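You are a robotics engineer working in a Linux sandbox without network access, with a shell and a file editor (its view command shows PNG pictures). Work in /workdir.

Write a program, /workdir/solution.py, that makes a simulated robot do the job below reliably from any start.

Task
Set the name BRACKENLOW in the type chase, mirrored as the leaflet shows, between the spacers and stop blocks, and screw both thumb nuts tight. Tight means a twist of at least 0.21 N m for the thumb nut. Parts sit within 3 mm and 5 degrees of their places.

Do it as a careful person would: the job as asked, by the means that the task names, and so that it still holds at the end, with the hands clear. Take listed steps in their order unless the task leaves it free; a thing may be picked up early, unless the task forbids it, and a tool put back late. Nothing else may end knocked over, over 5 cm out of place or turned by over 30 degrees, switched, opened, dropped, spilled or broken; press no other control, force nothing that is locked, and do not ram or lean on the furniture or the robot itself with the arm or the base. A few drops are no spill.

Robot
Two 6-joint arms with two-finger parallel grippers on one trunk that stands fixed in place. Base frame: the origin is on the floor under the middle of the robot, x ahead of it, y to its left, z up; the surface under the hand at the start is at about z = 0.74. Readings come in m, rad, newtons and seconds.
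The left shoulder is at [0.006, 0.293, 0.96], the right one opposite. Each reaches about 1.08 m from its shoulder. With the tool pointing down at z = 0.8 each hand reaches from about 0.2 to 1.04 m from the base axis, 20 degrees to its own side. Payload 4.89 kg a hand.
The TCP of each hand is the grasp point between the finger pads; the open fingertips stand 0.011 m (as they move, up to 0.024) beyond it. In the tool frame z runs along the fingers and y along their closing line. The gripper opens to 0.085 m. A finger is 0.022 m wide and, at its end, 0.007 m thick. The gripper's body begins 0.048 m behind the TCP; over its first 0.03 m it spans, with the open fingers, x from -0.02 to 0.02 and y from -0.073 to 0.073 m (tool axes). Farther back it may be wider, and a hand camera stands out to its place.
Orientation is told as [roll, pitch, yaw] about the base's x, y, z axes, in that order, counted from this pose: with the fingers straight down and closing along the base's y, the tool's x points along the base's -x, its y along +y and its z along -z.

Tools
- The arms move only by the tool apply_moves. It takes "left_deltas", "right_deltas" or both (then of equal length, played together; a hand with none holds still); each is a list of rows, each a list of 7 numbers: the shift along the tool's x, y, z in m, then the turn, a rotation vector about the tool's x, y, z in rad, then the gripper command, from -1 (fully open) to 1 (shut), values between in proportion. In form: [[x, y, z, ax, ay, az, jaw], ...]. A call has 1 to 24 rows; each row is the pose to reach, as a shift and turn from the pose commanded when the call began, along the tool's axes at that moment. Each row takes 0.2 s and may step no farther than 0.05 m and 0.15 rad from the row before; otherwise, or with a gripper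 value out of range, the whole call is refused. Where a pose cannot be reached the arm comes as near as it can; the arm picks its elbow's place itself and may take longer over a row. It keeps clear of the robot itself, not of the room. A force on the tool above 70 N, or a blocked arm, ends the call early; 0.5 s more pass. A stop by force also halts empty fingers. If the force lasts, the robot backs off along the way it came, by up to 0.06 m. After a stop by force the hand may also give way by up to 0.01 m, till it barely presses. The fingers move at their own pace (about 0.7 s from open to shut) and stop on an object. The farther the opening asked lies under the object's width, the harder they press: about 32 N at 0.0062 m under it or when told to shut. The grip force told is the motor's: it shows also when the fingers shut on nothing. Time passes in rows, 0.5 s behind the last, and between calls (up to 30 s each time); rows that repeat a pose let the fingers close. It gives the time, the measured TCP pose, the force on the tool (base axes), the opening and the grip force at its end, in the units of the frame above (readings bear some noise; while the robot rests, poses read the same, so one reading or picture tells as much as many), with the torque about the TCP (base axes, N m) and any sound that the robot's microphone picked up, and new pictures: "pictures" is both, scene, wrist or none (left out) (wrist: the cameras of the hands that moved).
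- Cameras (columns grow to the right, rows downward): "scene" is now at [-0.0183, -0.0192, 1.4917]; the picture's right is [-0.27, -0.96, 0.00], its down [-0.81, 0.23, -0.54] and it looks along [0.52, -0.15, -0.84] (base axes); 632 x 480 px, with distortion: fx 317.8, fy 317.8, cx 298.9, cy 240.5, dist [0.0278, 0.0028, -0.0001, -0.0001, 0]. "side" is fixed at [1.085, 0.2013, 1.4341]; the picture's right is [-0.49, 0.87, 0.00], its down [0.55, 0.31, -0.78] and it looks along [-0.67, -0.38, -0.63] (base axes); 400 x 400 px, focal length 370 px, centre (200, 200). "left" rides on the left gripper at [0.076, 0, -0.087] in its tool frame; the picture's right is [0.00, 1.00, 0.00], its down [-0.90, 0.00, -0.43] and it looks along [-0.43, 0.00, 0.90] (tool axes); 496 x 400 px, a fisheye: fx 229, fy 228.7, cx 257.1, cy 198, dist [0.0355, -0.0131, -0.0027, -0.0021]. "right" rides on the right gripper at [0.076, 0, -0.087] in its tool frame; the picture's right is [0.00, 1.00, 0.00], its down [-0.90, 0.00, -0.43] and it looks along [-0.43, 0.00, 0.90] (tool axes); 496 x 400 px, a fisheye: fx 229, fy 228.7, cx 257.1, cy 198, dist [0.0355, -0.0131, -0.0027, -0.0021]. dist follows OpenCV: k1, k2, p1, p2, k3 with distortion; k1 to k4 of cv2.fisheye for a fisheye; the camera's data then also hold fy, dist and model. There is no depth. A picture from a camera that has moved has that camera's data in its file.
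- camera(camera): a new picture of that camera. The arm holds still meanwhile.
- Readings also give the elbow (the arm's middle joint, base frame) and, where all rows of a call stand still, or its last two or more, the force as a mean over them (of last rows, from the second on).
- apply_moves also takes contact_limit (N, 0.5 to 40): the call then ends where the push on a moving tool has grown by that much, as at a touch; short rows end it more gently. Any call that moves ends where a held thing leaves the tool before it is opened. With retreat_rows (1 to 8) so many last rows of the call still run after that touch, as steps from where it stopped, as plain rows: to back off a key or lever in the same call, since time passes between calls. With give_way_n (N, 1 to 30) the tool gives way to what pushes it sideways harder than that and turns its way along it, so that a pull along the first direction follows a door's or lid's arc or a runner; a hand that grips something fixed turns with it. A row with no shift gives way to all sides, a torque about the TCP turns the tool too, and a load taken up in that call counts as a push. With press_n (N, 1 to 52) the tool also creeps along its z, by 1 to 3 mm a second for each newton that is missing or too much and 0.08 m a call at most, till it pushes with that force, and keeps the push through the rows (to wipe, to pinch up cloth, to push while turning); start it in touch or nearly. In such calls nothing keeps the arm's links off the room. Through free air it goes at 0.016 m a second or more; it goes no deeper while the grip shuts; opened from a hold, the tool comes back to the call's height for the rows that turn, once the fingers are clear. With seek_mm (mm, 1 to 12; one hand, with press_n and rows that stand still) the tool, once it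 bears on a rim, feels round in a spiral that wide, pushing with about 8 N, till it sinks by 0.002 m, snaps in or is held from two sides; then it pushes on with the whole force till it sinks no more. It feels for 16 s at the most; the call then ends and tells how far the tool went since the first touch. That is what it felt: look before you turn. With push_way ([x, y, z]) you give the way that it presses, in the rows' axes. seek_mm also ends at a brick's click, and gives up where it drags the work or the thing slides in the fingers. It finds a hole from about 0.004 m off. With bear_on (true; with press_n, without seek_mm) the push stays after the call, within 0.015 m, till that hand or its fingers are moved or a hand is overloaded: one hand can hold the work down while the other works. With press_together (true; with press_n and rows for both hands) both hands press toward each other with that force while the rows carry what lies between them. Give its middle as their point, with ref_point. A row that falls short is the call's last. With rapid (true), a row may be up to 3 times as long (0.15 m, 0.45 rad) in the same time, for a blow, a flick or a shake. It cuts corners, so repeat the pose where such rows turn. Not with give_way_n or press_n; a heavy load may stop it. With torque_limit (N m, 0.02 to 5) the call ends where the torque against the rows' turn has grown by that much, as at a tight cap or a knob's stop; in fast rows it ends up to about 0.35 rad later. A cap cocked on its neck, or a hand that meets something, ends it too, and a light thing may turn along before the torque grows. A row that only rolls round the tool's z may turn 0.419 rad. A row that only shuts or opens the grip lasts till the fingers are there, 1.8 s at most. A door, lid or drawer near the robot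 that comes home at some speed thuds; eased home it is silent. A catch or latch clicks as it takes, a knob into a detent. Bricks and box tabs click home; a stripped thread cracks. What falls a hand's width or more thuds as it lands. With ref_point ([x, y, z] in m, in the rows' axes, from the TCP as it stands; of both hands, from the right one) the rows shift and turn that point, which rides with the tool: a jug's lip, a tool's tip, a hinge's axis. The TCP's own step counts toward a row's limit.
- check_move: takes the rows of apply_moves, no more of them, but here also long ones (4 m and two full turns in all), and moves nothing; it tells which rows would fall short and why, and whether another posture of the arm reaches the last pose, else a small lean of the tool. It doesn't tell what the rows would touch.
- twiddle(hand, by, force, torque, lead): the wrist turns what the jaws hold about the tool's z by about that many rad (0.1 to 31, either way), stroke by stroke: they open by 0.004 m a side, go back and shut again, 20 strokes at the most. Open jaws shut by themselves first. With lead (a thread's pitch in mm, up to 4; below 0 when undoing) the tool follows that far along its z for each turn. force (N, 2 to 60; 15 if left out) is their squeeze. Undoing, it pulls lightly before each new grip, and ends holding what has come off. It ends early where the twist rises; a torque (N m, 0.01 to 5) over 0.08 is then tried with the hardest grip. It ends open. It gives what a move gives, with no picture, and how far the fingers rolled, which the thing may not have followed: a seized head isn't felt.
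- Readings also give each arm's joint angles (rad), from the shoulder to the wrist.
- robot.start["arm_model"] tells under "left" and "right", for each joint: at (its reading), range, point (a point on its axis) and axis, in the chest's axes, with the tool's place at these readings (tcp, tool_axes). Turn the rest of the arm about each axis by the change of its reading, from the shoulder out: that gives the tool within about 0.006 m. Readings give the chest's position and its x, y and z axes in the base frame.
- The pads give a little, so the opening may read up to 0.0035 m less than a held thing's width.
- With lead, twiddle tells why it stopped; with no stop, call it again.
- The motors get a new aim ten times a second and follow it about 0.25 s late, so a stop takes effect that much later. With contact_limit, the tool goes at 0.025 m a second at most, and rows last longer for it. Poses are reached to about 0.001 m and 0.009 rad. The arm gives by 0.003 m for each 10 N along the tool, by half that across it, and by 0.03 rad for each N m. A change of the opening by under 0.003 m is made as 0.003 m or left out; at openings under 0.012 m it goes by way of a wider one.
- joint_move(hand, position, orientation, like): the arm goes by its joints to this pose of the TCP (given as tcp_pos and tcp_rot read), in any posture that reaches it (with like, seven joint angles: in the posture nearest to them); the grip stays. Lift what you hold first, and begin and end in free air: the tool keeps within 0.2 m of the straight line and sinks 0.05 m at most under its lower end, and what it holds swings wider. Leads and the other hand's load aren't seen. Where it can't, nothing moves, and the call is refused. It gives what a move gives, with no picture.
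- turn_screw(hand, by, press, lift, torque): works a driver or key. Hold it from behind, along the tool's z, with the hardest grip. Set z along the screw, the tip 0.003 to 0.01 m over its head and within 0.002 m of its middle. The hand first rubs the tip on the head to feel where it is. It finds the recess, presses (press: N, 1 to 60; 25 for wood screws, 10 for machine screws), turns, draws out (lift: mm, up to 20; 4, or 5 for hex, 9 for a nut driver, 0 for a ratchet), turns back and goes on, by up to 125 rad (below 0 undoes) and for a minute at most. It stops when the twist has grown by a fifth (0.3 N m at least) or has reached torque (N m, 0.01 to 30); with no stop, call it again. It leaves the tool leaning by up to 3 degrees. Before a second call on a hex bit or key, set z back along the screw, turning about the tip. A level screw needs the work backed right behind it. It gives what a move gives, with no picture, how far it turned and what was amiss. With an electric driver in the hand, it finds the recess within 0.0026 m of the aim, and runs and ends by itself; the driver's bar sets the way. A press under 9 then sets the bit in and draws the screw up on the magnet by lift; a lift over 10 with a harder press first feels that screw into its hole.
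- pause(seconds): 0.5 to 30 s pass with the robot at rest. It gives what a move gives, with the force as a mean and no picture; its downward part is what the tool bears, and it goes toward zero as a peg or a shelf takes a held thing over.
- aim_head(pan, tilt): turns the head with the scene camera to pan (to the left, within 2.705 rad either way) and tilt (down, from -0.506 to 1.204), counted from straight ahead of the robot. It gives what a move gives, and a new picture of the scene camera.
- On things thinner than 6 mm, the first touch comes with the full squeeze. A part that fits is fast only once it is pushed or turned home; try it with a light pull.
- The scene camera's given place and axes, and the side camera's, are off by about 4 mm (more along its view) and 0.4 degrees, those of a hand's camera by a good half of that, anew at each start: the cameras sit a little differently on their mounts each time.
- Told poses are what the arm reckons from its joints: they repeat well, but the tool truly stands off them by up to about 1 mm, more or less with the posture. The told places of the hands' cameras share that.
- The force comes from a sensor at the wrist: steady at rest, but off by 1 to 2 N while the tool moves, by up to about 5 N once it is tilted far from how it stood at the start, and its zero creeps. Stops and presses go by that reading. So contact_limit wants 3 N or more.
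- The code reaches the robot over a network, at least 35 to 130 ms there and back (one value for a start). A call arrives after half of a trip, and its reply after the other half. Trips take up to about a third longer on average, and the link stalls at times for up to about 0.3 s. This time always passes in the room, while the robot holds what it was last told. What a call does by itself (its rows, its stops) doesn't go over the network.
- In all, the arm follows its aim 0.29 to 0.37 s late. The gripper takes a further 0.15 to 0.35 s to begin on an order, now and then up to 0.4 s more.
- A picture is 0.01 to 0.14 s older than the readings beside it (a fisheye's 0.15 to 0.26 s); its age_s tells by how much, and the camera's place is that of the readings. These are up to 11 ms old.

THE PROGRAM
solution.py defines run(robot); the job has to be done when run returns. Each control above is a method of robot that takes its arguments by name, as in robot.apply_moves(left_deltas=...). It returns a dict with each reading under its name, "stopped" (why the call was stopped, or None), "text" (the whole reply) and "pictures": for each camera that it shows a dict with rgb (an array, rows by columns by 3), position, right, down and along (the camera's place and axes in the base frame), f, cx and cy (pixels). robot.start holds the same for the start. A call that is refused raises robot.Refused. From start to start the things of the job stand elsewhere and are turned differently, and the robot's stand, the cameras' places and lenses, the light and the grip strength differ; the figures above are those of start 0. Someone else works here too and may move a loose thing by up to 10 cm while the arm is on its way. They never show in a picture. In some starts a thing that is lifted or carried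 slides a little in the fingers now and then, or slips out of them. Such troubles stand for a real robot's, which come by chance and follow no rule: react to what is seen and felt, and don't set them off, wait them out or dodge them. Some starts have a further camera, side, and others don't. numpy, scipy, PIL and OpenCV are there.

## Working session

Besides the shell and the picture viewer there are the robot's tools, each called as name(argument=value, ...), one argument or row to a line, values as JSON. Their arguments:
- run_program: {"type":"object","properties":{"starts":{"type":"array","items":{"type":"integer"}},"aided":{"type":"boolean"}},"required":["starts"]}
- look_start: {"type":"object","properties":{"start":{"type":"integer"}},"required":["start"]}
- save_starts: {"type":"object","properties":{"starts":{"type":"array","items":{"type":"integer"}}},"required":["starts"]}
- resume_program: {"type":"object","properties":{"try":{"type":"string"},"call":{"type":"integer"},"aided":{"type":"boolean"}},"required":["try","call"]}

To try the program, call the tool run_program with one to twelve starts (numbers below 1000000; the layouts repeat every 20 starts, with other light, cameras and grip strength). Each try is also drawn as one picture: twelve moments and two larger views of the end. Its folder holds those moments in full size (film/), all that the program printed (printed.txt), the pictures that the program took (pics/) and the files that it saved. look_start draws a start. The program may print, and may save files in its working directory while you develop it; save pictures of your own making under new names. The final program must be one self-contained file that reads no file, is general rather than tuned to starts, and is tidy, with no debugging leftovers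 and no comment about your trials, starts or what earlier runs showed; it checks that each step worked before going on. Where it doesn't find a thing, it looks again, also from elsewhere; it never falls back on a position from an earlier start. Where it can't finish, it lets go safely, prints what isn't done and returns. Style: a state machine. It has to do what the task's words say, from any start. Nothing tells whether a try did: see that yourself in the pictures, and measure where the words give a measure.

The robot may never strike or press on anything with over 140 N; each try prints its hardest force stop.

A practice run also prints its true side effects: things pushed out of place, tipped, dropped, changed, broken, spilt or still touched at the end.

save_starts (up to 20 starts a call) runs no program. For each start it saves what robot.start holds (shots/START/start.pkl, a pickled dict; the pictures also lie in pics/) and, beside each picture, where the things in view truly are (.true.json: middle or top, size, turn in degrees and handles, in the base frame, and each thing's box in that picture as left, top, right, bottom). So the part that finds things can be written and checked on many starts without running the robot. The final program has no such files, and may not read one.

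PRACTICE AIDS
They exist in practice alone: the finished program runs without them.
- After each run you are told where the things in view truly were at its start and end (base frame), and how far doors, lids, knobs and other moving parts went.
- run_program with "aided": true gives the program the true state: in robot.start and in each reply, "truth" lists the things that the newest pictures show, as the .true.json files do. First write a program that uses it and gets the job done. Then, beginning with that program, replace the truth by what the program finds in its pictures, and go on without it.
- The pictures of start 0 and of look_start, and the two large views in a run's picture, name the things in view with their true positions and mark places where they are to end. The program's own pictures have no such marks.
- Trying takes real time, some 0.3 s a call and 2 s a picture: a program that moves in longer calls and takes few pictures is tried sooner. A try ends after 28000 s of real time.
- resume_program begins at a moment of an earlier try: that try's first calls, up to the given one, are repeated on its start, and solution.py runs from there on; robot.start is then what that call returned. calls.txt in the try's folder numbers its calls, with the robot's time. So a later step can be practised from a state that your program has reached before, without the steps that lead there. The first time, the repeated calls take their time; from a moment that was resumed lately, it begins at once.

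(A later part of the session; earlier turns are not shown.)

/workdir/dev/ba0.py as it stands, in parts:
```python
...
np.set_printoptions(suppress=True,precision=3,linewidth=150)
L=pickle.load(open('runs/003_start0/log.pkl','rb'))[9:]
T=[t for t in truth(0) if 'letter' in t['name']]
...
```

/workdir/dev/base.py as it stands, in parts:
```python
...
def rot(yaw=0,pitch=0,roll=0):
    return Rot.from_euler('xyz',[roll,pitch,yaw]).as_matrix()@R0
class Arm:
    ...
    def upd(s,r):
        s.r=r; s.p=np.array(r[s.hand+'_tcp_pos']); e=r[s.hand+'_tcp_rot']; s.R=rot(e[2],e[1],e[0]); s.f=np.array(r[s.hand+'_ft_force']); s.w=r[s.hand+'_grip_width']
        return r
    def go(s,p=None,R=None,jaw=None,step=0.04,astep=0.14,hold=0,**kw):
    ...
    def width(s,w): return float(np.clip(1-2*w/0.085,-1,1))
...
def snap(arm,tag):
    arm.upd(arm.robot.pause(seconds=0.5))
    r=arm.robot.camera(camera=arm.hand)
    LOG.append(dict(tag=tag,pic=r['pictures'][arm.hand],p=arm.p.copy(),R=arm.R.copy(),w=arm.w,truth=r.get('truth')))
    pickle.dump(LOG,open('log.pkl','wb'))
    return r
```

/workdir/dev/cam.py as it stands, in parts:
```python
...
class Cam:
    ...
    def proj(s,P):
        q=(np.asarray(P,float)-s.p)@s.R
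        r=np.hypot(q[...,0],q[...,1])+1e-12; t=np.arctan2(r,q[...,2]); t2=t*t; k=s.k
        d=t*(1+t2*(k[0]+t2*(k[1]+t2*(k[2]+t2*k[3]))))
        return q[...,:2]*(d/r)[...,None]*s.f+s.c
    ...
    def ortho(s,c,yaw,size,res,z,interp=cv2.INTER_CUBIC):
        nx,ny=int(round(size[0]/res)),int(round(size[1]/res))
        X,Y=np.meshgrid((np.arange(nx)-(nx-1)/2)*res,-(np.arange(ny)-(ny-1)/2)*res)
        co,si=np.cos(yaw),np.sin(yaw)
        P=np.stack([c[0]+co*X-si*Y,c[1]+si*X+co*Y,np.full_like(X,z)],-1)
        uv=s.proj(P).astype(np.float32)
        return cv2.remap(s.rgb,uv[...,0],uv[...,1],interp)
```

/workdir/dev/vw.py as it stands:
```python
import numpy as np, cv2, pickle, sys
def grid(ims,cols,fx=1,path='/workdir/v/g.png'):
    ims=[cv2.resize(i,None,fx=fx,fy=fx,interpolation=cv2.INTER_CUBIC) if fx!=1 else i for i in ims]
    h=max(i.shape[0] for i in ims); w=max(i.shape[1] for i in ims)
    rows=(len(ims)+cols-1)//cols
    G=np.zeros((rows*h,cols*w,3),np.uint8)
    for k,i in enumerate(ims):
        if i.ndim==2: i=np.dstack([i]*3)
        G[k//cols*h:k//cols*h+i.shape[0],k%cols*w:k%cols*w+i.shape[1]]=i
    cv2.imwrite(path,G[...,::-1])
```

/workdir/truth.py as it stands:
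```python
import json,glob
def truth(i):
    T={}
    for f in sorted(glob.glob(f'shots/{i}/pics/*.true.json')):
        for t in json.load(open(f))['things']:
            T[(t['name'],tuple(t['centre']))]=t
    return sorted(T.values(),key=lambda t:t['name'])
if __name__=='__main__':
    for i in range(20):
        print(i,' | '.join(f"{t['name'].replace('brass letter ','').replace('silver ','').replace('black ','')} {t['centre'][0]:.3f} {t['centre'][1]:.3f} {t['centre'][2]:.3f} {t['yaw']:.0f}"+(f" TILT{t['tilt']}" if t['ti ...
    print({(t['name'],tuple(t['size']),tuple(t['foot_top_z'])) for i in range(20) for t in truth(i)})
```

run_program(
  starts=[0],
  aided=true,
)

```text
start 0: the program ran to its end; ended at 159 s after 161 calls; force stops 0; side effects: none; picture: runs/004_start0/film.png
truly, at the start (base frame, m): type chase middle [0.445, -0.237, 0.765], turned 178.0 degrees; brass letter w middle [0.426, -0.037, 0.755], turned 154.0 degrees; brass letter o middle [0.576, -0.088, 0.755], turned 174.0 degrees; brass letter l middle [0.552, -0.031, 0.755], turned -164.0 degrees; brass letter n middle [0.38, -0.037, 0.755], turned -180.0 degrees; brass letter e middle [0.374, -0.095, 0.755], turned 160.0 degrees; brass letter k middle [0.64, -0.188, 0.755], turned -153.0 degrees; brass letter c middle [0.645, -0.039, 0.755], turned 157.0 degrees; brass letter a middle [0.3, -0.039, 0.755], turned 158.0 degrees; brass letter r middle [0.493, -0.045, 0.755], turned 14.0 degrees; brass letter b middle [0.52, -0.115, 0.755], turned -179.0 degrees; silver spacer middle [0.485, -0.122, 0.753], turned -2.0 degrees; black stop block middle [0.514, -0.287, 0.755], turned 173.0 degrees; silver spacer middle [0.43, -0.091, 0.753], turned 55.0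 degrees; black stop block middle [0.351, -0.249, 0.755], turned -162.0 degrees; thumb nut middle [0.64, -0.276, 0.75], turned 161.0 degrees
truly, at the end (base frame, m): type chase middle [0.445, -0.237, 0.765], turned 178.0 degrees; brass letter w middle [0.426, -0.037, 0.755], turned 154.0 degrees; brass letter o middle [0.576, -0.088, 0.755], turned 174.0 degrees; brass letter l middle [0.552, -0.031, 0.755], turned -164.0 degrees; brass letter n middle [0.38, -0.037, 0.755], turned -180.0 degrees; brass letter e middle [0.374, -0.095, 0.755], turned 160.0 degrees; brass letter k middle [0.64, -0.188, 0.755], turned -153.0 degrees; brass letter c middle [0.645, -0.039, 0.755], turned 157.0 degrees; brass letter a middle [0.3, -0.039, 0.755], turned 158.0 degrees; brass letter r middle [0.493, -0.045, 0.755], turned 14.0 degrees; brass letter b middle [0.52, -0.115, 0.755], turned -179.0 degrees; silver spacer middle [0.485, -0.122, 0.753], turned -2.0 degrees; black stop block middle [0.514, -0.287, 0.755], turned 173.0 degrees; silver spacer middle [0.43, -0.091, 0.753], turned 55.0 degrees; black stop block middle [0.351, -0.249, 0.755], turned -162.0 degrees; thumb nut middle [0.64, -0.276, 0.75], turned 161.0 degrees
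0] [ 0.2 -0.3 -0.3]
step [0.0001 0.     0.0001] [0.003, -0.004, 0.0] [ 0.  -0.4 -0.3]
step [0.0001 0.     0.    ] [0.003, -0.004, 0.0] [ 0.  -0.5 -0.4]
step [-0.0005  0.0014  0.0001] [0.003, -0.004, 0.002] [ 0.2 -0.5 -0.6]
step [-0.0005  0.0014  0.0001] [0.003, -0.004, 0.0] [ 0.3 -0.7 -0.3]
step [-0.0005  0.0014  0.0001] [0.003, -0.004, 0.0] [ 0.2 -0.5 -0.4]
step [-0.0001  0.0022  0.0001] [0.003, -0.004, 0.0] [-0.1 -0.8 -0.3]
touch 0 0.0 [ 0.5803 -0.2899  0.767 ] [ 0.2 -0.1  0.2] stopped in row 12 (right hand): the force on the tool changed by as much as was asked; the commanded pose now lies on the row's line, as far along as the tool got 134.2
    [ 0.5803 -0.2899  0.767 ] [ 0.1 -0.2  0.2]
touch 0.025 0.0248 [ 0.5801 -0.2899  0.7668] [ 0.6 -0.1  0.7] stopped in row 11 (right hand): the force on the tool changed by as much as was asked; the commanded pose now lies on the row's line, as far along as the tool got 141.2
    [ 0.5801 -0.2899  0.7668] [ 0.5 -0.1  0.2]
touch 0.035 0.0349 [ 0.5797 -0.29    0.7662] [ 0.7 -0.2  0.8] stopped in row 12 (right hand): the force on the tool changed by as much as was asked; the commanded pose now lies on the row's line, as far along as the tool got 148.4
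    [ 0.5797 -0.29    0.7662] [ 0.2 -0.1  0.5]
touch 0.045 0.0447 [ 0.5801 -0.2901  0.765 ] [ 0.5 -0.3  0.9] stopped in row 12 (right hand): the force on the tool changed by as much as was asked; the commanded pose now lies on the row's line, as far along as the tool got 155.5
    [ 0.5801 -0.29    0.765 ] [ 0.4 -0.2  0.7]
clock: 155.5
left_tcp_pos: [0.5502, 0.35, 1.0501]
left_tcp_rot: [0.0, 0.0, 0.0]
left_ft_force: [0.6, 0.5, 0.3]
left_wrist_torque: [-0.07, 0.09, 0.01]
left_grip_width: 0.0853
left_grip_force: 0.1
left_joint angles: [-0.133, -0.01, 0.0, 1.82, 1.81, 1.571, -0.131]
left_elbow: [0.0569, 0.4129, 1.3852]
right_tcp_pos: [0.5801, -0.2901, 0.765]
right_tcp_rot: [-0.002, 0.005, 0.002]
right_ft_force: [0.5, -0.3, 0.9]
right_wrist_torque: [0.03, 0.03, 0.01]
right_grip_width: 0.0447
right_grip_force: 0.1
right_joint angles: [-0.007, 0.497, 0.0, 2.054, 2.546, 1.573, -0.009]
right_elbow: [0.263, -0.4141, 1.3331]
right joints allow a turn about the tool's z of: [2.967, -2.967]
chest position: [0.0001, 0.0001, 0.96]
chest axes: [[1.0, 0.0, 0.0], [0.0, 1.0, 0.0], [0.0, 0.0, 1.0]]
head pan, tilt: [-0.276, 1.0]
stopped in row 12 (right hand): the force on the tool changed by as much as was asked; the commanded pose now lies on the row's line, as far along as the tool got
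```

```bash
cd /workdir; head -c 6000 runs/004_start0/printed.txt | cut -c1-420 | head -34; sed -i "s#runs/003_start0/log.pkl','rb'))\[9:\]#runs/004_start0/log.pkl','rb'))[:-4]#" dev/ba0.py; python3 dev/ba0.py
```

```text
0 [0.24, -0.36] right hand would fall short: row 2 (row 2: the arm would meet the robot's body; short by 0.08 m and 0.0 rad; another posture of the arm reaches the last pose) ['stopped', 'right hand would fall short', 'truth', 'pictures']
0 [0.24, -0.3] right hand would fall short: row 2 (row 2: the arm would meet the robot's body; short by 0.055 m and 0.0 rad; another posture of the arm reaches the last pose) 
0 [0.25, -0.26] right hand would fall short: row 2 (row 2: the arm would meet the robot's body; short by 0.027 m and 0.0 rad; no clear posture reaches the last pose from here; it does with the tool turned by [-0.262, 
0 [0.24, -0.2] every row is in reach 
0 [0.3, -0.3] right hand would fall short: row 2 (row 2: the arm would meet the robot's body; short by 0.004 m and 0.0 rad; no clear posture reaches the last pose from here; it does with the tool turned by [-0.262, 
0 [0.33, -0.37] every row is in reach 
0 [0.24, -0.1] every row is in reach 
1.57 [0.24, -0.36] right hand would fall short: row 2 (row 2: the arm would meet the robot's body; short by 0.08 m and 0.0 rad; another posture of the arm reaches the last pose) 
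1.57 [0.24, -0.3] right hand would fall short: row 2 (row 2: the arm would meet the robot's body; short by 0.055 m and 0.0 rad; another posture of the arm reaches the last pose) 
1.57 [0.25, -0.26] right hand would fall short: row 2 (row 2: the arm would meet the robot's body; short by 0.027 m and 0.0 rad; no clear posture reaches the last pose from here; it does with the tool turned by [0.0, -0 
1.57 [0.24, -0.2] every row is in reach 
1.57 [0.3, -0.3] right hand would fall short: row 2 (row 2: the arm would meet the robot's body; short by 0.004 m and 0.0 rad; no clear posture reaches the last pose from here; it does with the tool turned by [0.0, -0 
1.57 [0.33, -0.37] every row is in reach 
1.57 [0.24, -0.1] every row is in reach 
-1.57 [0.24, -0.36] right hand would fall short: row 2 (row 2: the arm would meet the robot's body; short by 0.08 m and 0.0 rad; another posture of the arm reaches the last pose) 
-1.57 [0.24, -0.3] right hand would fall short: row 2 (row 2: the arm would meet the robot's body; short by 0.055 m and 0.0 rad; another posture of the arm reaches the last pose) 
-1.57 [0.25, -0.26] right hand would fall short: row 2 (row 2: the arm would meet the robot's body; short by 0.027 m and 0.0 rad; no clear posture reaches the last pose from here; it does with the tool turned by [0.0, 0. 
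-1.57 [0.24, -0.2] every row is in reach 
-1.57 [0.3, -0.3] right hand would fall short: row 2 (row 2: the arm would meet the robot's body; short by 0.004 m and 0.0 rad; no clear posture reaches the last pose from here; it does with the tool turned by [0.0, 0. 
-1.57 [0.33, -0.37] every row is in reach 
-1.57 [0.24, -0.1] every row is in reach 
fix [-0.0001 -0.0012  0.0001] [0.0, -0.002, 0.003]
fix [0.0001 0.0001 0.    ] [-0.005, -0.002, 0.0]
fix [0.0002 0.0001 0.    ] [-0.002, 0.007, 0.0]
fix [0.0002 0.     0.0001] [0.003, -0.005, 0.0]
fix [0.0001 0.     0.    ] [0.003, -0.004, 0.0]
pause [0.0001 0.     0.    ] [0.003, -0.004, 0.0] [ 0.3 -0.3 -0.2]
pause [0.0001 0.     0.    ] [0.003, -0.004, 0.0] [ 0.1 -0.5 -0.5]
pause [0.0001 0.     0.    ] [0.003, -0.004, 0.0] [ 0.2 -0.3 -0.3]
step [0.0001 0.     0.0001] [0.003, -0.004, 0.0] [ 0.  -0.4 -0.3]
step [0.0001 0.     0.    ] [0.003, -0.004, 0.0] [ 0.  -0.5 -0.4]
step [-0.0005  0.0014  0.0001] [0.003, -0.004, 0.002] [ 0.2 -0.5 -0.6]
step [-0.0005  0.0014  0.0001] [0.003, -0.004, 0.0] [ 0.3 -0.7 -0.3]
step [-0.0005  0.0014  0.0001] [0.003, -0.004, 0.0] [ 0.2 -0.5 -0.4]
87
0 [ 0.064 -1.445  2.745  0.563  1.319 -1.352] 0.22913515711260857 0.15387098503953212
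[[-0.183 -0.095 -0.24  -0.155 -0.255 -0.207 -0.22  -0.365 -0.361 -0.414]
 [ 0.167  0.022  0.181 -0.003  0.019  0.06   0.12   0.157  0.115  0.174]]
[[ 0.077  0.016 -0.236 -0.081 -0.205 -0.236  0.085  0.184  0.076 -0.448 -0.054 -0.072  0.079  0.039  0.221  0.216 -0.01   0.123  0.371  0.303 -0.187
  -0.263 -0.08  -0.224  0.148 -0.052 -0.236  0.025]
 [-0.354 -0.136  0.019 -0.017  0.043 -0.139 -0.083  0.055 -0.317  0.216  0.327 -0.164 -0.083 -0.124  0.176  0.107  0.094  0.436 -0.325  0.146  0.08
  -0.394 -0.547 -0.235  0.217 -0.074  0.011  0.057]]
1 [ 0.145 -1.706  2.517  0.163  1.243 -1.83 ] 0.20168235451948419 0.1552468042357873
[[-0.637 -0.51  -0.775 -0.567 -0.615 -0.636 -0.675 -0.796 -0.811 -0.919]
 [ 0.414  0.161  0.509  0.209  0.248  0.26   0.337  0.382  0.351  0.385]]
[[-0.184 -0.14  -0.107  0.008 -0.12  -0.073  0.041  0.211 -0.051 -0.176  0.083  0.042  0.12  -0.055  0.318  0.106  0.051 -0.109  0.142  0.379  0.046
  -0.672 -0.283 -0.049 -0.064 -0.095 -0.064 -0.055]
 [ 0.25   0.252 -0.095  0.226 -0.253 -0.283 -0.179 -0.184 -0.193 -0.155  0.254 -0.174 -0.041 -0.107 -0.11   0.122 -0.037  0.196 -0.218  0.219  0.051
  -0.171  0.348  0.214  0.255 -0.007 -0.01  -0.126]]
2 [ 0.096 -1.688  2.503 -1.24   1.117 -1.554] 0.1876599151091363 0.1279444305710058
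[[-0.583 -0.411 -0.675 -0.488 -0.496 -0.554 -0.615 -0.708 -0.741 -0.826]
 [ 0.287  0.049  0.342  0.035  0.044  0.16   0.183  0.252  0.247  0.274]]
[[-0.163 -0.104 -0.034 -0.045 -0.144 -0.215 -0.034  0.198  0.104 -0.133  0.154 -0.123  0.024 -0.117  0.049  0.1   -0.031  0.106  0.053  0.252  0.089
  -0.4   -0.503  0.038  0.114 -0.151  0.112 -0.051]
 [ 0.201  0.268 -0.067  0.226 -0.246 -0.253 -0.124 -0.283 -0.161 -0.161  0.25  -0.258 -0.009  0.006  0.014  0.019 -0.153  0.323 -0.056 -0.185  0.173
  -0.149  0.102  0.088  0.164  0.122 -0.042 -0.056]]
```

```bash
cd /workdir
cat >> dev/cam.py <<'E'
def tcam(l,corr):
    pic=dict(l['pic']); R=l['R']
    pic['position']=l['p']+R@[0.0755,0,-0.0872]
    pic['right']=R@[0,1,0]; pic['along']=R@[-0.4295,0,0.9031]; pic['down']=R@[-0.9031,0,-0.4295]
    return Cam(pic,corr)
C0=np.array([0.096,-1.688,2.503,-1.24,1.117,-1.554])*1e-3
E
cat > dev/g1.py <<'E'
import sys; sys.path.insert(0,'dev'); sys.path.insert(0,'.')
from vw import *; from cam import *
from scipy.optimize import least_squares
from scipy.ndimage import map_coordinates, gaussian_filter1d
np.set_printoptions(suppress=True,precision=2,linewidth=150)
L=pickle.load(open('runs/004_start0/log.pkl','rb'))[:-4]+pickle.load(open('runs/003_start0/log.pkl','rb'))[9:]
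cs=[tcam(l,C0) for l in L]
# x,y,yaw(mrad),L/2,W/2,l/2,w/2,zrim,zfloor
x=np.array([444.5,-184.5,-31,157.5,28,149.5,13,762,755.])
def edges(x):
    _,_,_,a,b,l,w,zr,zf=x
    E=[]
    for s in (1,-1):
        E+=[('ol',(-a+4,s*b,zr),(a-4,s*b,zr),(0,s)),('oe',(s*a,-b+4,zr),(s*a,b-4,zr),(s,0)),('il',(-l+35,s*w,zr),(l-35,s*w,zr),(0,-s)),('ie',(s*l,-w+1,zr),(s*l,w-1,zr),(-s,0)),
            ('fl',(-l+35,s*w,zf),(l-35,s*w,zf),(0,-s)),('fe',(s*l,-w+1,zf),(s*l,w-1,zf),(-s,0))]
    return E
def W(x,P):
    c,s=np.cos(x[2]*1e-3),np.sin(x[2]*1e-3); P=np.array(P,float)
    return np.stack([x[0]+c*P[...,0]-s*P[...,1],x[1]+s*P[...,0]+c*P[...,1],P[...,2]],-1)*1e-3
for rng in (7,4,2.5,1.8,1.8):
    obs=[]
    for k,cm in enumerate(cs):
        g=cm.rgb.astype(np.float32).mean(2)
        for j,(n,a,b,nr) in enumerate(edges(x)):
            if rng>3 and n[0]!='o': continue
            N=60 if n[1]=='l' else 10
            t=(np.arange(N)+.5)/N; P=np.array(a)+t[:,None]*(np.array(b)-a); Pw=W(x,P); nw=W(x,P+[*nr,0])-Pw
            v=cm.p-Pw; face=(v*nw).sum(1)*1e3/v[:,2]
            uv=cm.proj(Pw); tn=cm.proj(W(x,P+1e-3*(np.array(b)-a)))-uv; nn=np.c_[tn[:,1],-tn[:,0]]; nn/=np.linalg.norm(nn,axis=1)[:,None]
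            ok=(uv[:,1]>8)&(uv[:,1]<222)&(np.linalg.norm(uv-cm.c,axis=1)<235)&(np.linalg.norm(v,axis=1)<0.2)
            ok&=(face>0.25) if n[0]!='o' else ((face<0)|(face>0.2))
            o=np.arange(-rng-1,rng+1.01,0.25); S=uv[:,None]+o[None,:,None]*nn[:,None]
            pr=map_coordinates(g,[S[...,1],S[...,0]],order=1); d=abs(gaussian_filter1d(pr,2.5,axis=1,order=1))[:,4:-4]; i=d.argmax(1)
            ok&=(d.max(1)>2)&(i>0)&(i<d.shape[1]-1)
            if ok.any(): obs.append((k,j,t[ok],(uv+o[4:-4][i][:,None]*nn)[ok],nn[ok]))
    def f(y):
        E=edges(y); out=[]
        for k,j,t,q,nn in obs:
            n,a,b,_=E[j]; out.append(((cs[k].proj(W(y,np.array(a)+t[:,None]*(np.array(b)-a)))-q)*nn).sum(1))
        return np.concatenate(out+[(y-x)*1e-2])
    r=least_squares(f,x,loss='cauchy',f_scale=0.4); x=r.x; print(x,len(r.fun),np.median(abs(r.fun)))
ims=[]
for k in (26,30,31,32,33,34):
    cm=cs[k]; s=-1 if cm.p[0]<0.44 else 1
    ims.append(cm.ortho(W(x,[s*132,0,0]),x[2]*1e-3,[0.06,0.04],0.0001,0.788)); print(L[k]['tag'],cm.p)
grid(ims,3)
E
python3 dev/g1.py
```

```text
[ 446.66 -184.04  -32.33  157.55   28.08  149.5    13.    760.68  755.  ] 1411 0.1755927646017193
[ 446.66 -184.03  -32.36  157.55   28.08  149.5    13.    760.68  755.  ] 1442 0.2461542099517423
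[ 446.65 -184.03  -32.31  157.55   28.08  149.45   13.06  760.68  751.28] 2246 0.18693200578912558
[ 446.66 -184.02  -32.32  157.55   28.07  149.42   13.07  760.69  750.78] 2570 0.17937764445882304
[ 446.66 -184.02  -32.32  157.55   28.07  149.4    13.07  760.7   750.78] 2569 0.19994500133152057
chase [ 0.44 -0.18  0.9 ]
chase [ 0.56 -0.14  0.9 ]
chase [ 0.3  -0.22  0.9 ]
chase [ 0.56 -0.22  0.9 ]
over [ 0.39 -0.2   1.  ]
close [ 0.25 -0.18  0.9 ]
```

View /workdir/v/g.png

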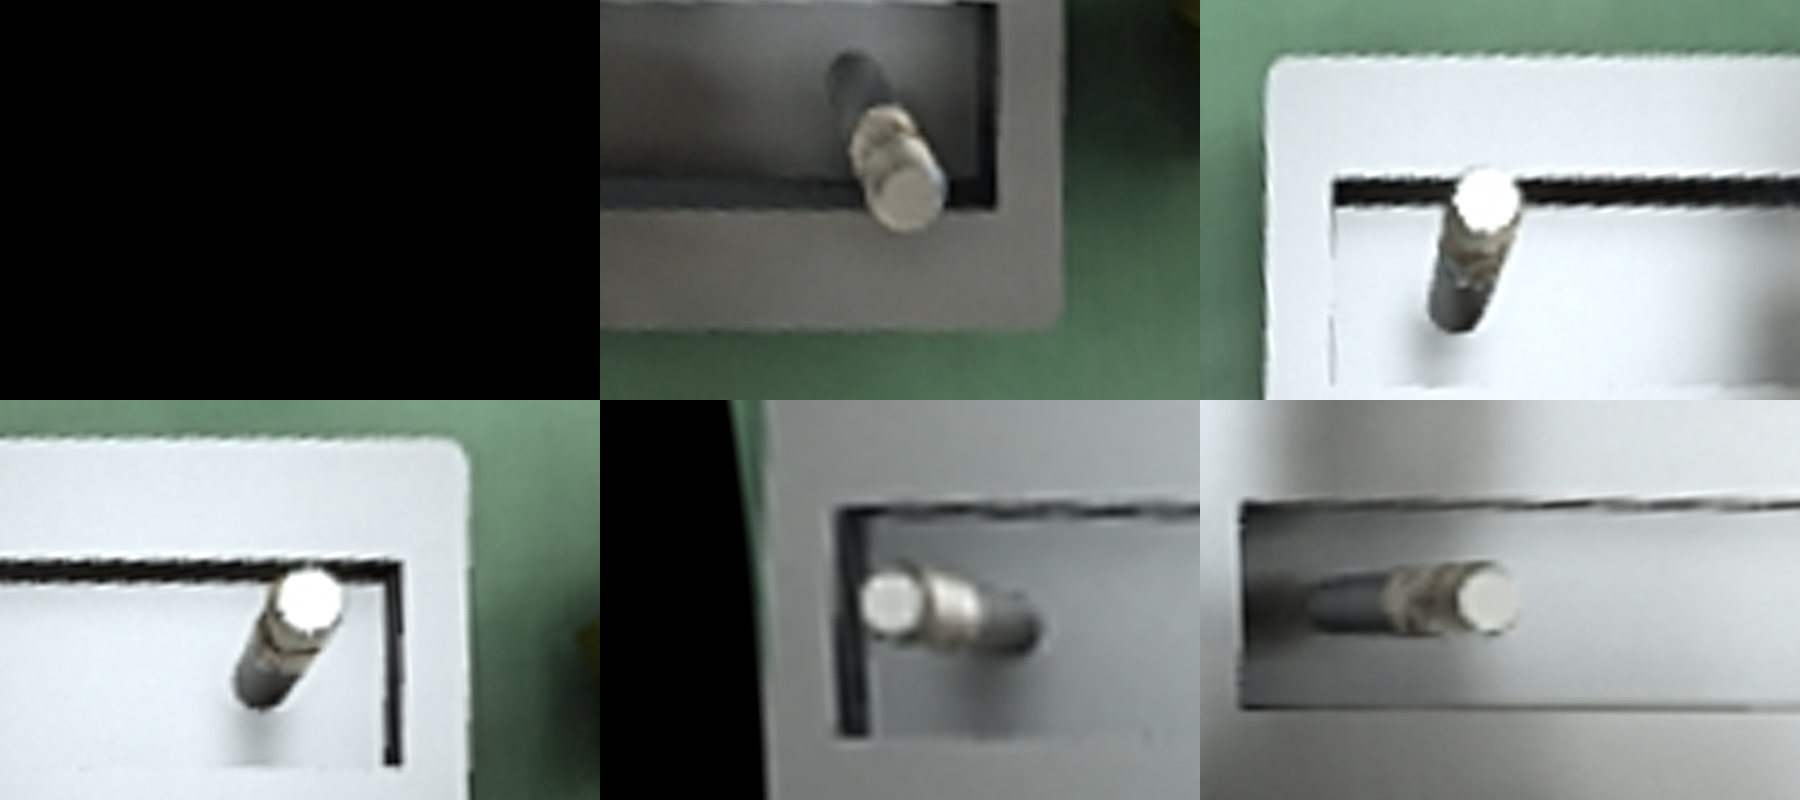

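```bash
cd /workdir
cat > dev/e3.py <<'E'
def mv(A,d,jaw=None,n=None,step=0.04,**kw):
    if jaw is not None: A.jaw=jaw
    d=rot(A.yaw).T@np.array(d,float); n=n or max(1,int(np.ceil(np.linalg.norm(d)/step)))
    r=A.upd(A.robot.apply_moves(**{A.hand+'_deltas':[[*map(float,d*(k+1)/n),0,0,0,A.jaw] for k in range(n)]},**kw)); return r
def run(robot):
    A=Arm(robot,'right'); L=Arm(robot,'left'); A.yaw=0
    L.go([0.55,0.35,1.05])
    cmd=A.p.copy()
    def to(p,**kw):
        nonlocal cmd
        mv(A,np.array(p)-cmd,**kw); cmd=np.array(p,float)
        print(((A.p-cmd)*1e3).round(1),A.r['right_tcp_rot'],A.r['right_joint angles'])
    to([0.47,-0.18,0.95])
    to([0.55,-0.18,0.84])
    print('y steps')
    for k in range(12): to(cmd+[0,0.0003,0])
    print('back')
    for k in range(8): to(cmd-[0,0.0003,0])
    print('x steps')
    for k in range(10): to(cmd+[0.0003,0,0])
    print('z steps')
    for k in range(12): to(cmd-[0,0,0.001])
    print('same')
    for k in range(3): to(cmd)
    print('repeat')
    p=cmd.copy()
    for d in ([0,0,.02],[0,.02,0],[0,-.02,0],[.02,0,0],[-.02,0,0],[0,0,.02]):
        mv(A,d); cmd=cmd+d; to(p)
E
cat dev/base.py dev/e3.py > solution.py
```

```text
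(no output)
```

run_program(
  starts=[0],
  aided=true,
)

```text
start 0: the program ran to its end; ended at 56 s after 60 calls; force stops 0; side effects: none; picture: runs/005_start0/film.png
truly, at the start (base frame, m): type chase middle [0.445, -0.237, 0.765], turned 178.0 degrees; brass letter w middle [0.426, -0.037, 0.755], turned 154.0 degrees; brass letter o middle [0.576, -0.088, 0.755], turned 174.0 degrees; brass letter l middle [0.552, -0.031, 0.755], turned -164.0 degrees; brass letter n middle [0.38, -0.037, 0.755], turned -180.0 degrees; brass letter e middle [0.374, -0.095, 0.755], turned 160.0 degrees; brass letter k middle [0.64, -0.188, 0.755], turned -153.0 degrees; brass letter c middle [0.645, -0.039, 0.755], turned 157.0 degrees; brass letter a middle [0.3, -0.039, 0.755], turned 158.0 degrees; brass letter r middle [0.493, -0.045, 0.755], turned 14.0 degrees; brass letter b middle [0.52, -0.115, 0.755], turned -179.0 degrees; silver spacer middle [0.485, -0.122, 0.753], turned -2.0 degrees; black stop block middle [0.514, -0.287, 0.755], turned 173.0 degrees; silver spacer middle [0.43, -0.091, 0.753], turned 55.0 degrees; black stop block middle [0.351, -0.249, 0.755], turned -162.0 degrees; thumb nut middle [0.64, -0.276, 0.75], turned 161.0 degrees
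truly, at the end (base frame, m): type chase middle [0.445, -0.237, 0.765], turned 178.0 degrees; brass letter w middle [0.426, -0.037, 0.755], turned 154.0 degrees; brass letter o middle [0.576, -0.088, 0.755], turned 174.0 degrees; brass letter l middle [0.552, -0.031, 0.755], turned -164.0 degrees; brass letter n middle [0.38, -0.037, 0.755], turned -180.0 degrees; brass letter e middle [0.374, -0.095, 0.755], turned 160.0 degrees; brass letter k middle [0.64, -0.188, 0.755], turned -153.0 degrees; brass letter c middle [0.645, -0.039, 0.755], turned 157.0 degrees; brass letter a middle [0.3, -0.039, 0.755], turned 158.0 degrees; brass letter r middle [0.493, -0.045, 0.755], turned 14.0 degrees; brass letter b middle [0.52, -0.115, 0.755], turned -179.0 degrees; silver spacer middle [0.485, -0.122, 0.753], turned -2.0 degrees; black stop block middle [0.514, -0.287, 0.755], turned 173.0 degrees; silver spacer middle [0.43, -0.091, 0.753], turned 55.0 degrees; black stop block middle [0.351, -0.249, 0.755], turned -162.0 degrees; thumb nut middle [0.64, -0.276, 0.75], turned 161.0 degrees
, 0.0] [0.209, 0.361, 0.0, 1.988, 2.351, 1.571, 0.208]
[-0.4 -0.4  0.2] [0.0, 0.0, 0.0] [0.209, 0.361, 0.0, 1.988, 2.351, 1.571, 0.208]
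[-0.7 -0.4  0.2] [0.0, 0.0, 0.0] [0.209, 0.361, 0.0, 1.988, 2.351, 1.571, 0.208]
[ 0.  -0.6 -0.1] [0.0, 0.0, 0.0] [0.208, 0.363, 0.0, 1.986, 2.349, 1.571, 0.208]
[-0.3 -0.6 -0.1] [0.0, 0.0, 0.0] [0.208, 0.363, 0.0, 1.986, 2.349, 1.571, 0.208]
[-0.2  0.3  0.2] [0.0, 0.0, 0.0] [0.209, 0.365, 0.0, 1.984, 2.349, 1.571, 0.209]
[ 0.4 -0.2 -0.1] [0.0, 0.0, 0.0] [0.208, 0.367, 0.0, 1.981, 2.347, 1.571, 0.208]
[ 0.1 -0.1 -0.1] [0.0, 0.0, 0.0] [0.208, 0.367, 0.0, 1.981, 2.347, 1.571, 0.208]
[-0.2 -0.1 -0.1] [0.0, 0.0, 0.0] [0.208, 0.367, 0.0, 1.981, 2.347, 1.571, 0.208]
[-0.5 -0.1 -0.1] [0.0, 0.0, 0.0] [0.208, 0.367, 0.0, 1.981, 2.347, 1.571, 0.208]
z steps
[-0.5  0.1  0. ] [0.0, 0.0, 0.0] [0.208, 0.368, 0.0, 1.983, 2.351, 1.571, 0.208]
[-0.5  0.  -0.1] [0.0, 0.0, 0.0] [0.208, 0.37, 0.0, 1.983, 2.353, 1.571, 0.208]
[-0.6 -0.1  0. ] [0.0, 0.0, 0.0] [0.208, 0.372, 0.0, 1.984, 2.356, 1.571, 0.208]
[ 0.5 -0.2 -0.1] [0.0, 0.0, 0.0] [0.208, 0.375, 0.0, 1.983, 2.358, 1.571, 0.208]
[-0.8 -0.2 -0.2] [0.0, 0.0, 0.0] [0.208, 0.375, 0.0, 1.986, 2.361, 1.571, 0.208]
[ 0.2 -0.2 -0.1] [0.0, 0.0, 0.0] [0.208, 0.379, 0.0, 1.984, 2.363, 1.571, 0.208]
[-0.5 -0.2 -0.1] [0.0, 0.0, 0.0] [0.208, 0.379, 0.0, 1.988, 2.367, 1.571, 0.208]
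[-0.3  0.  -0.2] [0.0, 0.0, 0.0] [0.208, 0.38, 0.0, 1.988, 2.368, 1.571, 0.208]
[-0.4  0.  -0.3] [0.0, 0.0, 0.0] [0.208, 0.382, 0.0, 1.988, 2.372, 1.571, 0.208]
[-0.5  0.1 -0.2] [0.0, 0.0, 0.0] [0.208, 0.384, 0.0, 1.99, 2.374, 1.571, 0.208]
[-0.4 -0.1 -0.3] [0.0, 0.0, 0.0] [0.208, 0.386, 0.0, 1.99, 2.377, 1.571, 0.208]
[-0.4 -0.1  0.7] [0.0, 0.0, 0.0] [0.208, 0.387, 0.0, 1.99, 2.377, 1.571, 0.208]
same
[-0.5  0.  -0.4] [0.0, 0.0, 0.0] [0.208, 0.389, 0.0, 1.991, 2.379, 1.571, 0.208]
[-0.5  0.  -0.4] [0.0, 0.0, 0.0] [0.208, 0.389, 0.0, 1.991, 2.379, 1.571, 0.208]
[-0.5  0.  -0.4] [0.0, 0.0, 0.0] [0.208, 0.389, 0.0, 1.991, 2.379, 1.571, 0.208]
repeat
[-0.5 -0.2  0.5] [0.0, 0.0, 0.0] [0.208, 0.387, 0.0, 1.99, 2.377, 1.571, 0.208]
[-0.1 -0.5  0.2] [0.002, 0.0, 0.0] [0.206, 0.387, 0.0, 1.99, 2.379, 1.569, 0.206]
[-0.3 -0.3  0. ] [-0.002, 0.0, 0.0] [0.208, 0.387, 0.0, 1.99, 2.379, 1.573, 0.208]
[-0.2 -0.2  0.2] [0.0, -0.002, 0.0] [0.208, 0.387, 0.0, 1.991, 2.381, 1.571, 0.208]
[-0.1 -0.2  0.4] [0.0, 0.0, 0.0] [0.208, 0.387, 0.0, 1.99, 2.377, 1.571, 0.208]
[0.  0.1 0.6] [0.0, 0.0, 0.0] [0.208, 0.387, 0.0, 1.99, 2.377, 1.571, 0.208]
```

```bash
cd /workdir; cat $(ls -d runs/*|tail -1)/printed.txt
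```

```text
[-0.4  0.5 -0.1] [-0.003, 0.0, 0.0] [0.248, 0.035, 0.0, 2.049, 2.084, 1.574, 0.246]
[ 0.1 -0.3 -0.5] [0.0, 0.002, 0.0] [0.206, 0.361, 0.0, 1.99, 2.349, 1.571, 0.206]
y steps
[-0.2 -0.5 -0.3] [0.0, 0.0, 0.0] [0.208, 0.361, 0.0, 1.99, 2.351, 1.571, 0.206]
[ 0.3  0.2 -0.1] [0.0, 0.0, 0.0] [0.209, 0.361, 0.0, 1.988, 2.351, 1.571, 0.208]
[ 0.2 -0.2 -0.1] [0.0, 0.0, 0.0] [0.209, 0.361, 0.0, 1.988, 2.351, 1.571, 0.208]
[ 0.2 -0.4 -0.1] [0.0, 0.0, 0.0] [0.209, 0.361, 0.0, 1.988, 2.351, 1.571, 0.208]
[ 0.2 -0.7 -0.1] [0.0, 0.0, 0.0] [0.209, 0.361, 0.0, 1.988, 2.351, 1.571, 0.208]
[-0.4  0.  -0.2] [0.0, 0.0, 0.0] [0.211, 0.361, 0.0, 1.988, 2.351, 1.571, 0.211]
[-0.4 -0.3 -0.2] [0.0, 0.0, 0.0] [0.211, 0.361, 0.0, 1.988, 2.351, 1.571, 0.211]
[-0.4 -0.6 -0.2] [0.0, 0.0, 0.0] [0.211, 0.361, 0.0, 1.988, 2.351, 1.571, 0.211]
[-0.2  0.1 -0.1] [0.0, 0.0, 0.0] [0.213, 0.363, 0.0, 1.986, 2.349, 1.571, 0.213]
[-0.2 -0.2 -0.1] [0.0, 0.0, 0.0] [0.213, 0.363, 0.0, 1.986, 2.349, 1.571, 0.213]
[-0.2 -0.5 -0.1] [0.0, 0.0, 0.0] [0.213, 0.363, 0.0, 1.986, 2.349, 1.571, 0.213]
[-0.2 -0.8 -0.1] [0.0, 0.0, 0.0] [0.213, 0.363, 0.0, 1.986, 2.349, 1.571, 0.213]
back
[-0.2 -0.5 -0.1] [0.0, 0.0, 0.0] [0.213, 0.363, 0.0, 1.986, 2.349, 1.571, 0.213]
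[-0.2 -0.2 -0.1] [0.0, 0.0, 0.0] [0.213, 0.363, 0.0, 1.986, 2.349, 1.571, 0.213]
[-0.2  0.1 -0.1] [0.0, 0.0, 0.0] [0.213, 0.363, 0.0, 1.986, 2.349, 1.571, 0.213]
[-0.5 -0.3  0.1] [0.0, 0.0, 0.0] [0.211, 0.361, 0.0, 1.988, 2.351, 1.571, 0.211]
[-0.4  0.   0.1] [0.0, 0.0, 0.0] [0.211, 0.361, 0.0, 1.988, 2.351, 1.571, 0.211]
[-0.4  0.3  0.1] [0.0, 0.0, 0.0] [0.211, 0.361, 0.0, 1.988, 2.351, 1.571, 0.211]
[-0.4  0.6  0.1] [0.0, 0.0, 0.0] [0.211, 0.361, 0.0, 1.988, 2.351, 1.571, 0.211]
[ 0.3 -0.5  0.2] [0.0, 0.0, 0.0] [0.208, 0.361, 0.0, 1.988, 2.351, 1.571, 0.208]
x steps
[-0.1 -0.4  0.2] [0.0, 0.0, 0.0] [0.209, 0.361, 0.0, 1.988, 2.351, 1.571, 0.208]
[-0.4 -0.4  0.2] [0.0, 0.0, 0.0] [0.209, 0.361, 0.0, 1.988, 2.351, 1.571, 0.208]
[-0.7 -0.4  0.2] [0.0, 0.0, 0.0] [0.209, 0.361, 0.0, 1.988, 2.351, 1.571, 0.208]
[ 0.  -0.6 -0.1] [0.0, 0.0, 0.0] [0.208, 0.363, 0.0, 1.986, 2.349, 1.571, 0.208]
[-0.3 -0.6 -0.1] [0.0, 0.0, 0.0] [0.208, 0.363, 0.0, 1.986, 2.349, 1.571, 0.208]
[-0.2  0.3  0.2] [0.0, 0.0, 0.0] [0.209, 0.365, 0.0, 1.984, 2.349, 1.571, 0.209]
[ 0.4 -0.2 -0.1] [0.0, 0.0, 0.0] [0.208, 0.367, 0.0, 1.981, 2.347, 1.571, 0.208]
[ 0.1 -0.1 -0.1] [0.0, 0.0, 0.0] [0.208, 0.367, 0.0, 1.981, 2.347, 1.571, 0.208]
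[-0.2 -0.1 -0.1] [0.0, 0.0, 0.0] [0.208, 0.367, 0.0, 1.981, 2.347, 1.571, 0.208]
[-0.5 -0.1 -0.1] [0.0, 0.0, 0.0] [0.208, 0.367, 0.0, 1.981, 2.347, 1.571, 0.208]
z steps
[-0.5  0.1  0. ] [0.0, 0.0, 0.0] [0.208, 0.368, 0.0, 1.983, 2.351, 1.571, 0.208]
[-0.5  0.  -0.1] [0.0, 0.0, 0.0] [0.208, 0.37, 0.0, 1.983, 2.353, 1.571, 0.208]
[-0.6 -0.1  0. ] [0.0, 0.0, 0.0] [0.208, 0.372, 0.0, 1.984, 2.356, 1.571, 0.208]
[ 0.5 -0.2 -0.1] [0.0, 0.0, 0.0] [0.208, 0.375, 0.0, 1.983, 2.358, 1.571, 0.208]
[-0.8 -0.2 -0.2] [0.0, 0.0, 0.0] [0.208, 0.375, 0.0, 1.986, 2.361, 1.571, 0.208]
[ 0.2 -0.2 -0.1] [0.0, 0.0, 0.0] [0.208, 0.379, 0.0, 1.984, 2.363, 1.571, 0.208]
[-0.5 -0.2 -0.1] [0.0, 0.0, 0.0] [0.208, 0.379, 0.0, 1.988, 2.367, 1.571, 0.208]
[-0.3  0.  -0.2] [0.0, 0.0, 0.0] [0.208, 0.38, 0.0, 1.988, 2.368, 1.571, 0.208]
[-0.4  0.  -0.3] [0.0, 0.0, 0.0] [0.208, 0.382, 0.0, 1.988, 2.372, 1.571, 0.208]
[-0.5  0.1 -0.2] [0.0, 0.0, 0.0] [0.208, 0.384, 0.0, 1.99, 2.374, 1.571, 0.208]
[-0.4 -0.1 -0.3] [0.0, 0.0, 0.0] [0.208, 0.386, 0.0, 1.99, 2.377, 1.571, 0.208]
[-0.4 -0.1  0.7] [0.0, 0.0, 0.0] [0.208, 0.387, 0.0, 1.99, 2.377, 1.571, 0.208]
same
[-0.5  0.  -0.4] [0.0, 0.0, 0.0] [0.208, 0.389, 0.0, 1.991, 2.379, 1.571, 0.208]
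[-0.5  0.  -0.4] [0.0, 0.0, 0.0] [0.208, 0.389, 0.0, 1.991, 2.379, 1.571, 0.208]
[-0.5  0.  -0.4] [0.0, 0.0, 0.0] [0.208, 0.389, 0.0, 1.991, 2.379, 1.571, 0.208]
repeat
[-0.5 -0.2  0.5] [0.0, 0.0, 0.0] [0.208, 0.387, 0.0, 1.99, 2.377, 1.571, 0.208]
[-0.1 -0.5  0.2] [0.002, 0.0, 0.0] [0.206, 0.387, 0.0, 1.99, 2.379, 1.569, 0.206]
[-0.3 -0.3  0. ] [-0.002, 0.0, 0.0] [0.208, 0.387, 0.0, 1.99, 2.379, 1.573, 0.208]
[-0.2 -0.2  0.2] [0.0, -0.002, 0.0] [0.208, 0.387, 0.0, 1.991, 2.381, 1.571, 0.208]
[-0.1 -0.2  0.4] [0.0, 0.0, 0.0] [0.208, 0.387, 0.0, 1.99, 2.377, 1.571, 0.208]
[0.  0.1 0.6] [0.0, 0.0, 0.0] [0.208, 0.387, 0.0, 1.99, 2.377, 1.571, 0.208]
```

```bash
cd /workdir
cat > dev/e4.py <<'E'
class H(Arm):
    def __init__(s,robot,hand):
        Arm.__init__(s,robot,hand); s.cp=s.p.copy(); s.cR=rot(0)
    def to(s,p=None,R=None,jaw=None,step=0.04,astep=0.14,hold=0,**kw):
        p=s.cp if p is None else np.array(p,float); R=s.cR if R is None else R
        if jaw is not None: s.jaw=jaw
        d=s.cR.T@(p-s.cp); a=Rot.from_matrix(s.cR.T@R).as_rotvec()
        n=int(min(24-hold,max(1,np.ceil(np.linalg.norm(d)/step),np.ceil(np.linalg.norm(a)/astep))))
        rows=[[*(d*(k+1)/n),*(a*(k+1)/n),s.jaw] for k in range(n)]; rows+=[rows[-1]]*hold
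        r=s.upd(s.robot.apply_moves(**{s.hand+'_deltas':[[float(x) for x in r] for r in rows]},**kw))
        if r['stopped'] and np.linalg.norm(d)>1e-5:
            u=(p-s.cp)/np.linalg.norm(d); s.cp=s.cp+u*((s.p-s.cp)@u)
        else: s.cp=p.copy()
        if kw.get('press_n'): s.cp=s.p.copy()
        s.cR=R; return r
    def settle(s,p,R,off=np.array([0,0,0.035])):
        s.to(p,R); tip=np.array(p)+R@off; errs=[]
        for k in range(7):
            e=tip-(s.p+s.R@off); errs.append((e*1e3).round(1).tolist())
            if np.hypot(*e[:2])<0.00028: break
            t=0.00175*np.array([(0,0),(1,0),(-1,0),(0,1),(1,-1),(-1,1),(0,-1)][k]+(0,))
            R2=R@Rot.from_rotvec(t).as_matrix()
            s.to(s.cp+s.cR@off+e*[1,1,0]*(0.6 if k==0 else 0.4)-R2@off,R2)
        print('settle',errs)
    def rep(s,tag): print(tag,s.p,s.r[s.hand+'_tcp_rot'],'F',s.f,'T',s.r[s.hand+'_wrist_torque'],'w',s.w,s.r[s.hand+'_grip_force'],(s.r['stopped'] or '')[:60],s.r['clock'])
ZM=0.7427
def ch(u,v=0): 
    a=-0.0323; return np.array([0.44666+u*np.cos(a)-v*np.sin(a),-0.18402+u*np.sin(a)+v*np.cos(a)])
def pick(A,xy,yaw,tipz,w=0.025,off=0):
    xy=np.array(xy)-off*np.array([np.cos(yaw),np.sin(yaw)])
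    A.to([*xy,0.83],rot(yaw),jaw=A.width(w+0.008),hold=3); snap(A,'pre')
    A.to([*xy,0.80]);A.settle([*xy,ZM+tipz+0.024],rot(yaw)); A.rep('down')
    A.to(jaw=1); A.rep('shut'); snap(A,'shut'); A.rep('shut')
    A.to([*xy,0.83]); A.to(R=rot(-0.0323)); snap(A,'held'); A.rep('held')
def run(robot):
    A=H(robot,'right'); L=H(robot,'left')
    L.to([0.55,0.35,1.05]); A.to([0.47,-0.25,0.97])
    R=rot(-0.0323)
    pick(A,[0.5135,-0.2868],np.radians(-7),0.013)
    z0=ZM+0.013+0.024
    A.to([*ch(.133),0.84]); A.settle([*ch(.133),z0+0.047],R); snap(A,'above')
    A.to(A.cp-[0,0,0.042],contact_limit=4,step=0.002); A.rep('block'); print('height',A.p[2]-z0)
    if A.p[2]-z0>0.03:
        r=A.to(press_n=8,seek_mm=3,hold=3); print(r['text'][-300:]); A.rep('seek')
        A.to([*A.cp[:2],z0+0.006],contact_limit=4,step=0.002); A.rep('block'); print('height',A.p[2]-z0)
    snap(A,'in'); A.to(jaw=A.width(0.033)); A.rep('open'); A.to(A.cp+[0,0,0.05]); snap(A,'after')
    for xy,yaw,w,u,tz in (([0.4845,-0.1218],-2,0.012,0.111,0.0115),([0.4255,-0.0368],-26,0.028,0.091,0.0125)):
        off=max(0,(0.022-w)/2+0.0015); z0=ZM+tz+0.024
        pick(A,xy,np.radians(yaw),tz,off=off)
        A.to([*ch(u-off-0.0015),0.83]); A.settle([*ch(u-off-0.0015),z0+0.026],R); snap(A,'above')
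        A.to(A.cp-[0,0,0.02],contact_limit=4,step=0.002); A.rep('ins'); print('height',A.p[2]-z0)
        A.to(A.cp+[0,0,0.0005]); A.rep('up')
        A.to(A.cp+[*(ch(0.008)-ch(0)),0],contact_limit=5,step=0.0005); A.rep('push'); print('along',A.p[:2]-ch(u-off))
        snap(A,'in'); A.to(jaw=A.width(0.033)); A.rep('open'); A.to(A.cp+[0,0,0.05]); snap(A,'after')
    pick(A,[0.6395,-0.2758],0,0.004,w=0.028); z0=ZM+0.004+0.024
    A.to([*ch(.133),0.84]); A.settle([*ch(.133),z0+0.048],R); snap(A,'above')
    A.to(A.cp-[0,0,0.012],contact_limit=4,step=0.001); A.rep('nut'); print('height',A.p[2]-z0)
    snap(A,'on')
    for k in range(5):
        r=A.upd(robot.twiddle(hand='right',by=6.28 if k==0 else 25,force=20,torque=0.3,lead=1.25)); A.rep('tw'); print(r['text'].split('head pan')[1][20:]); snap(A,'tw')
    A.cp=A.p.copy(); A.cR=A.R; A.to(A.cp+[0,0,0.05],jaw=A.width(0.04)); snap(A,'end')
E
cat dev/base.py dev/e4.py > solution.py
```

```text
(no output)
```

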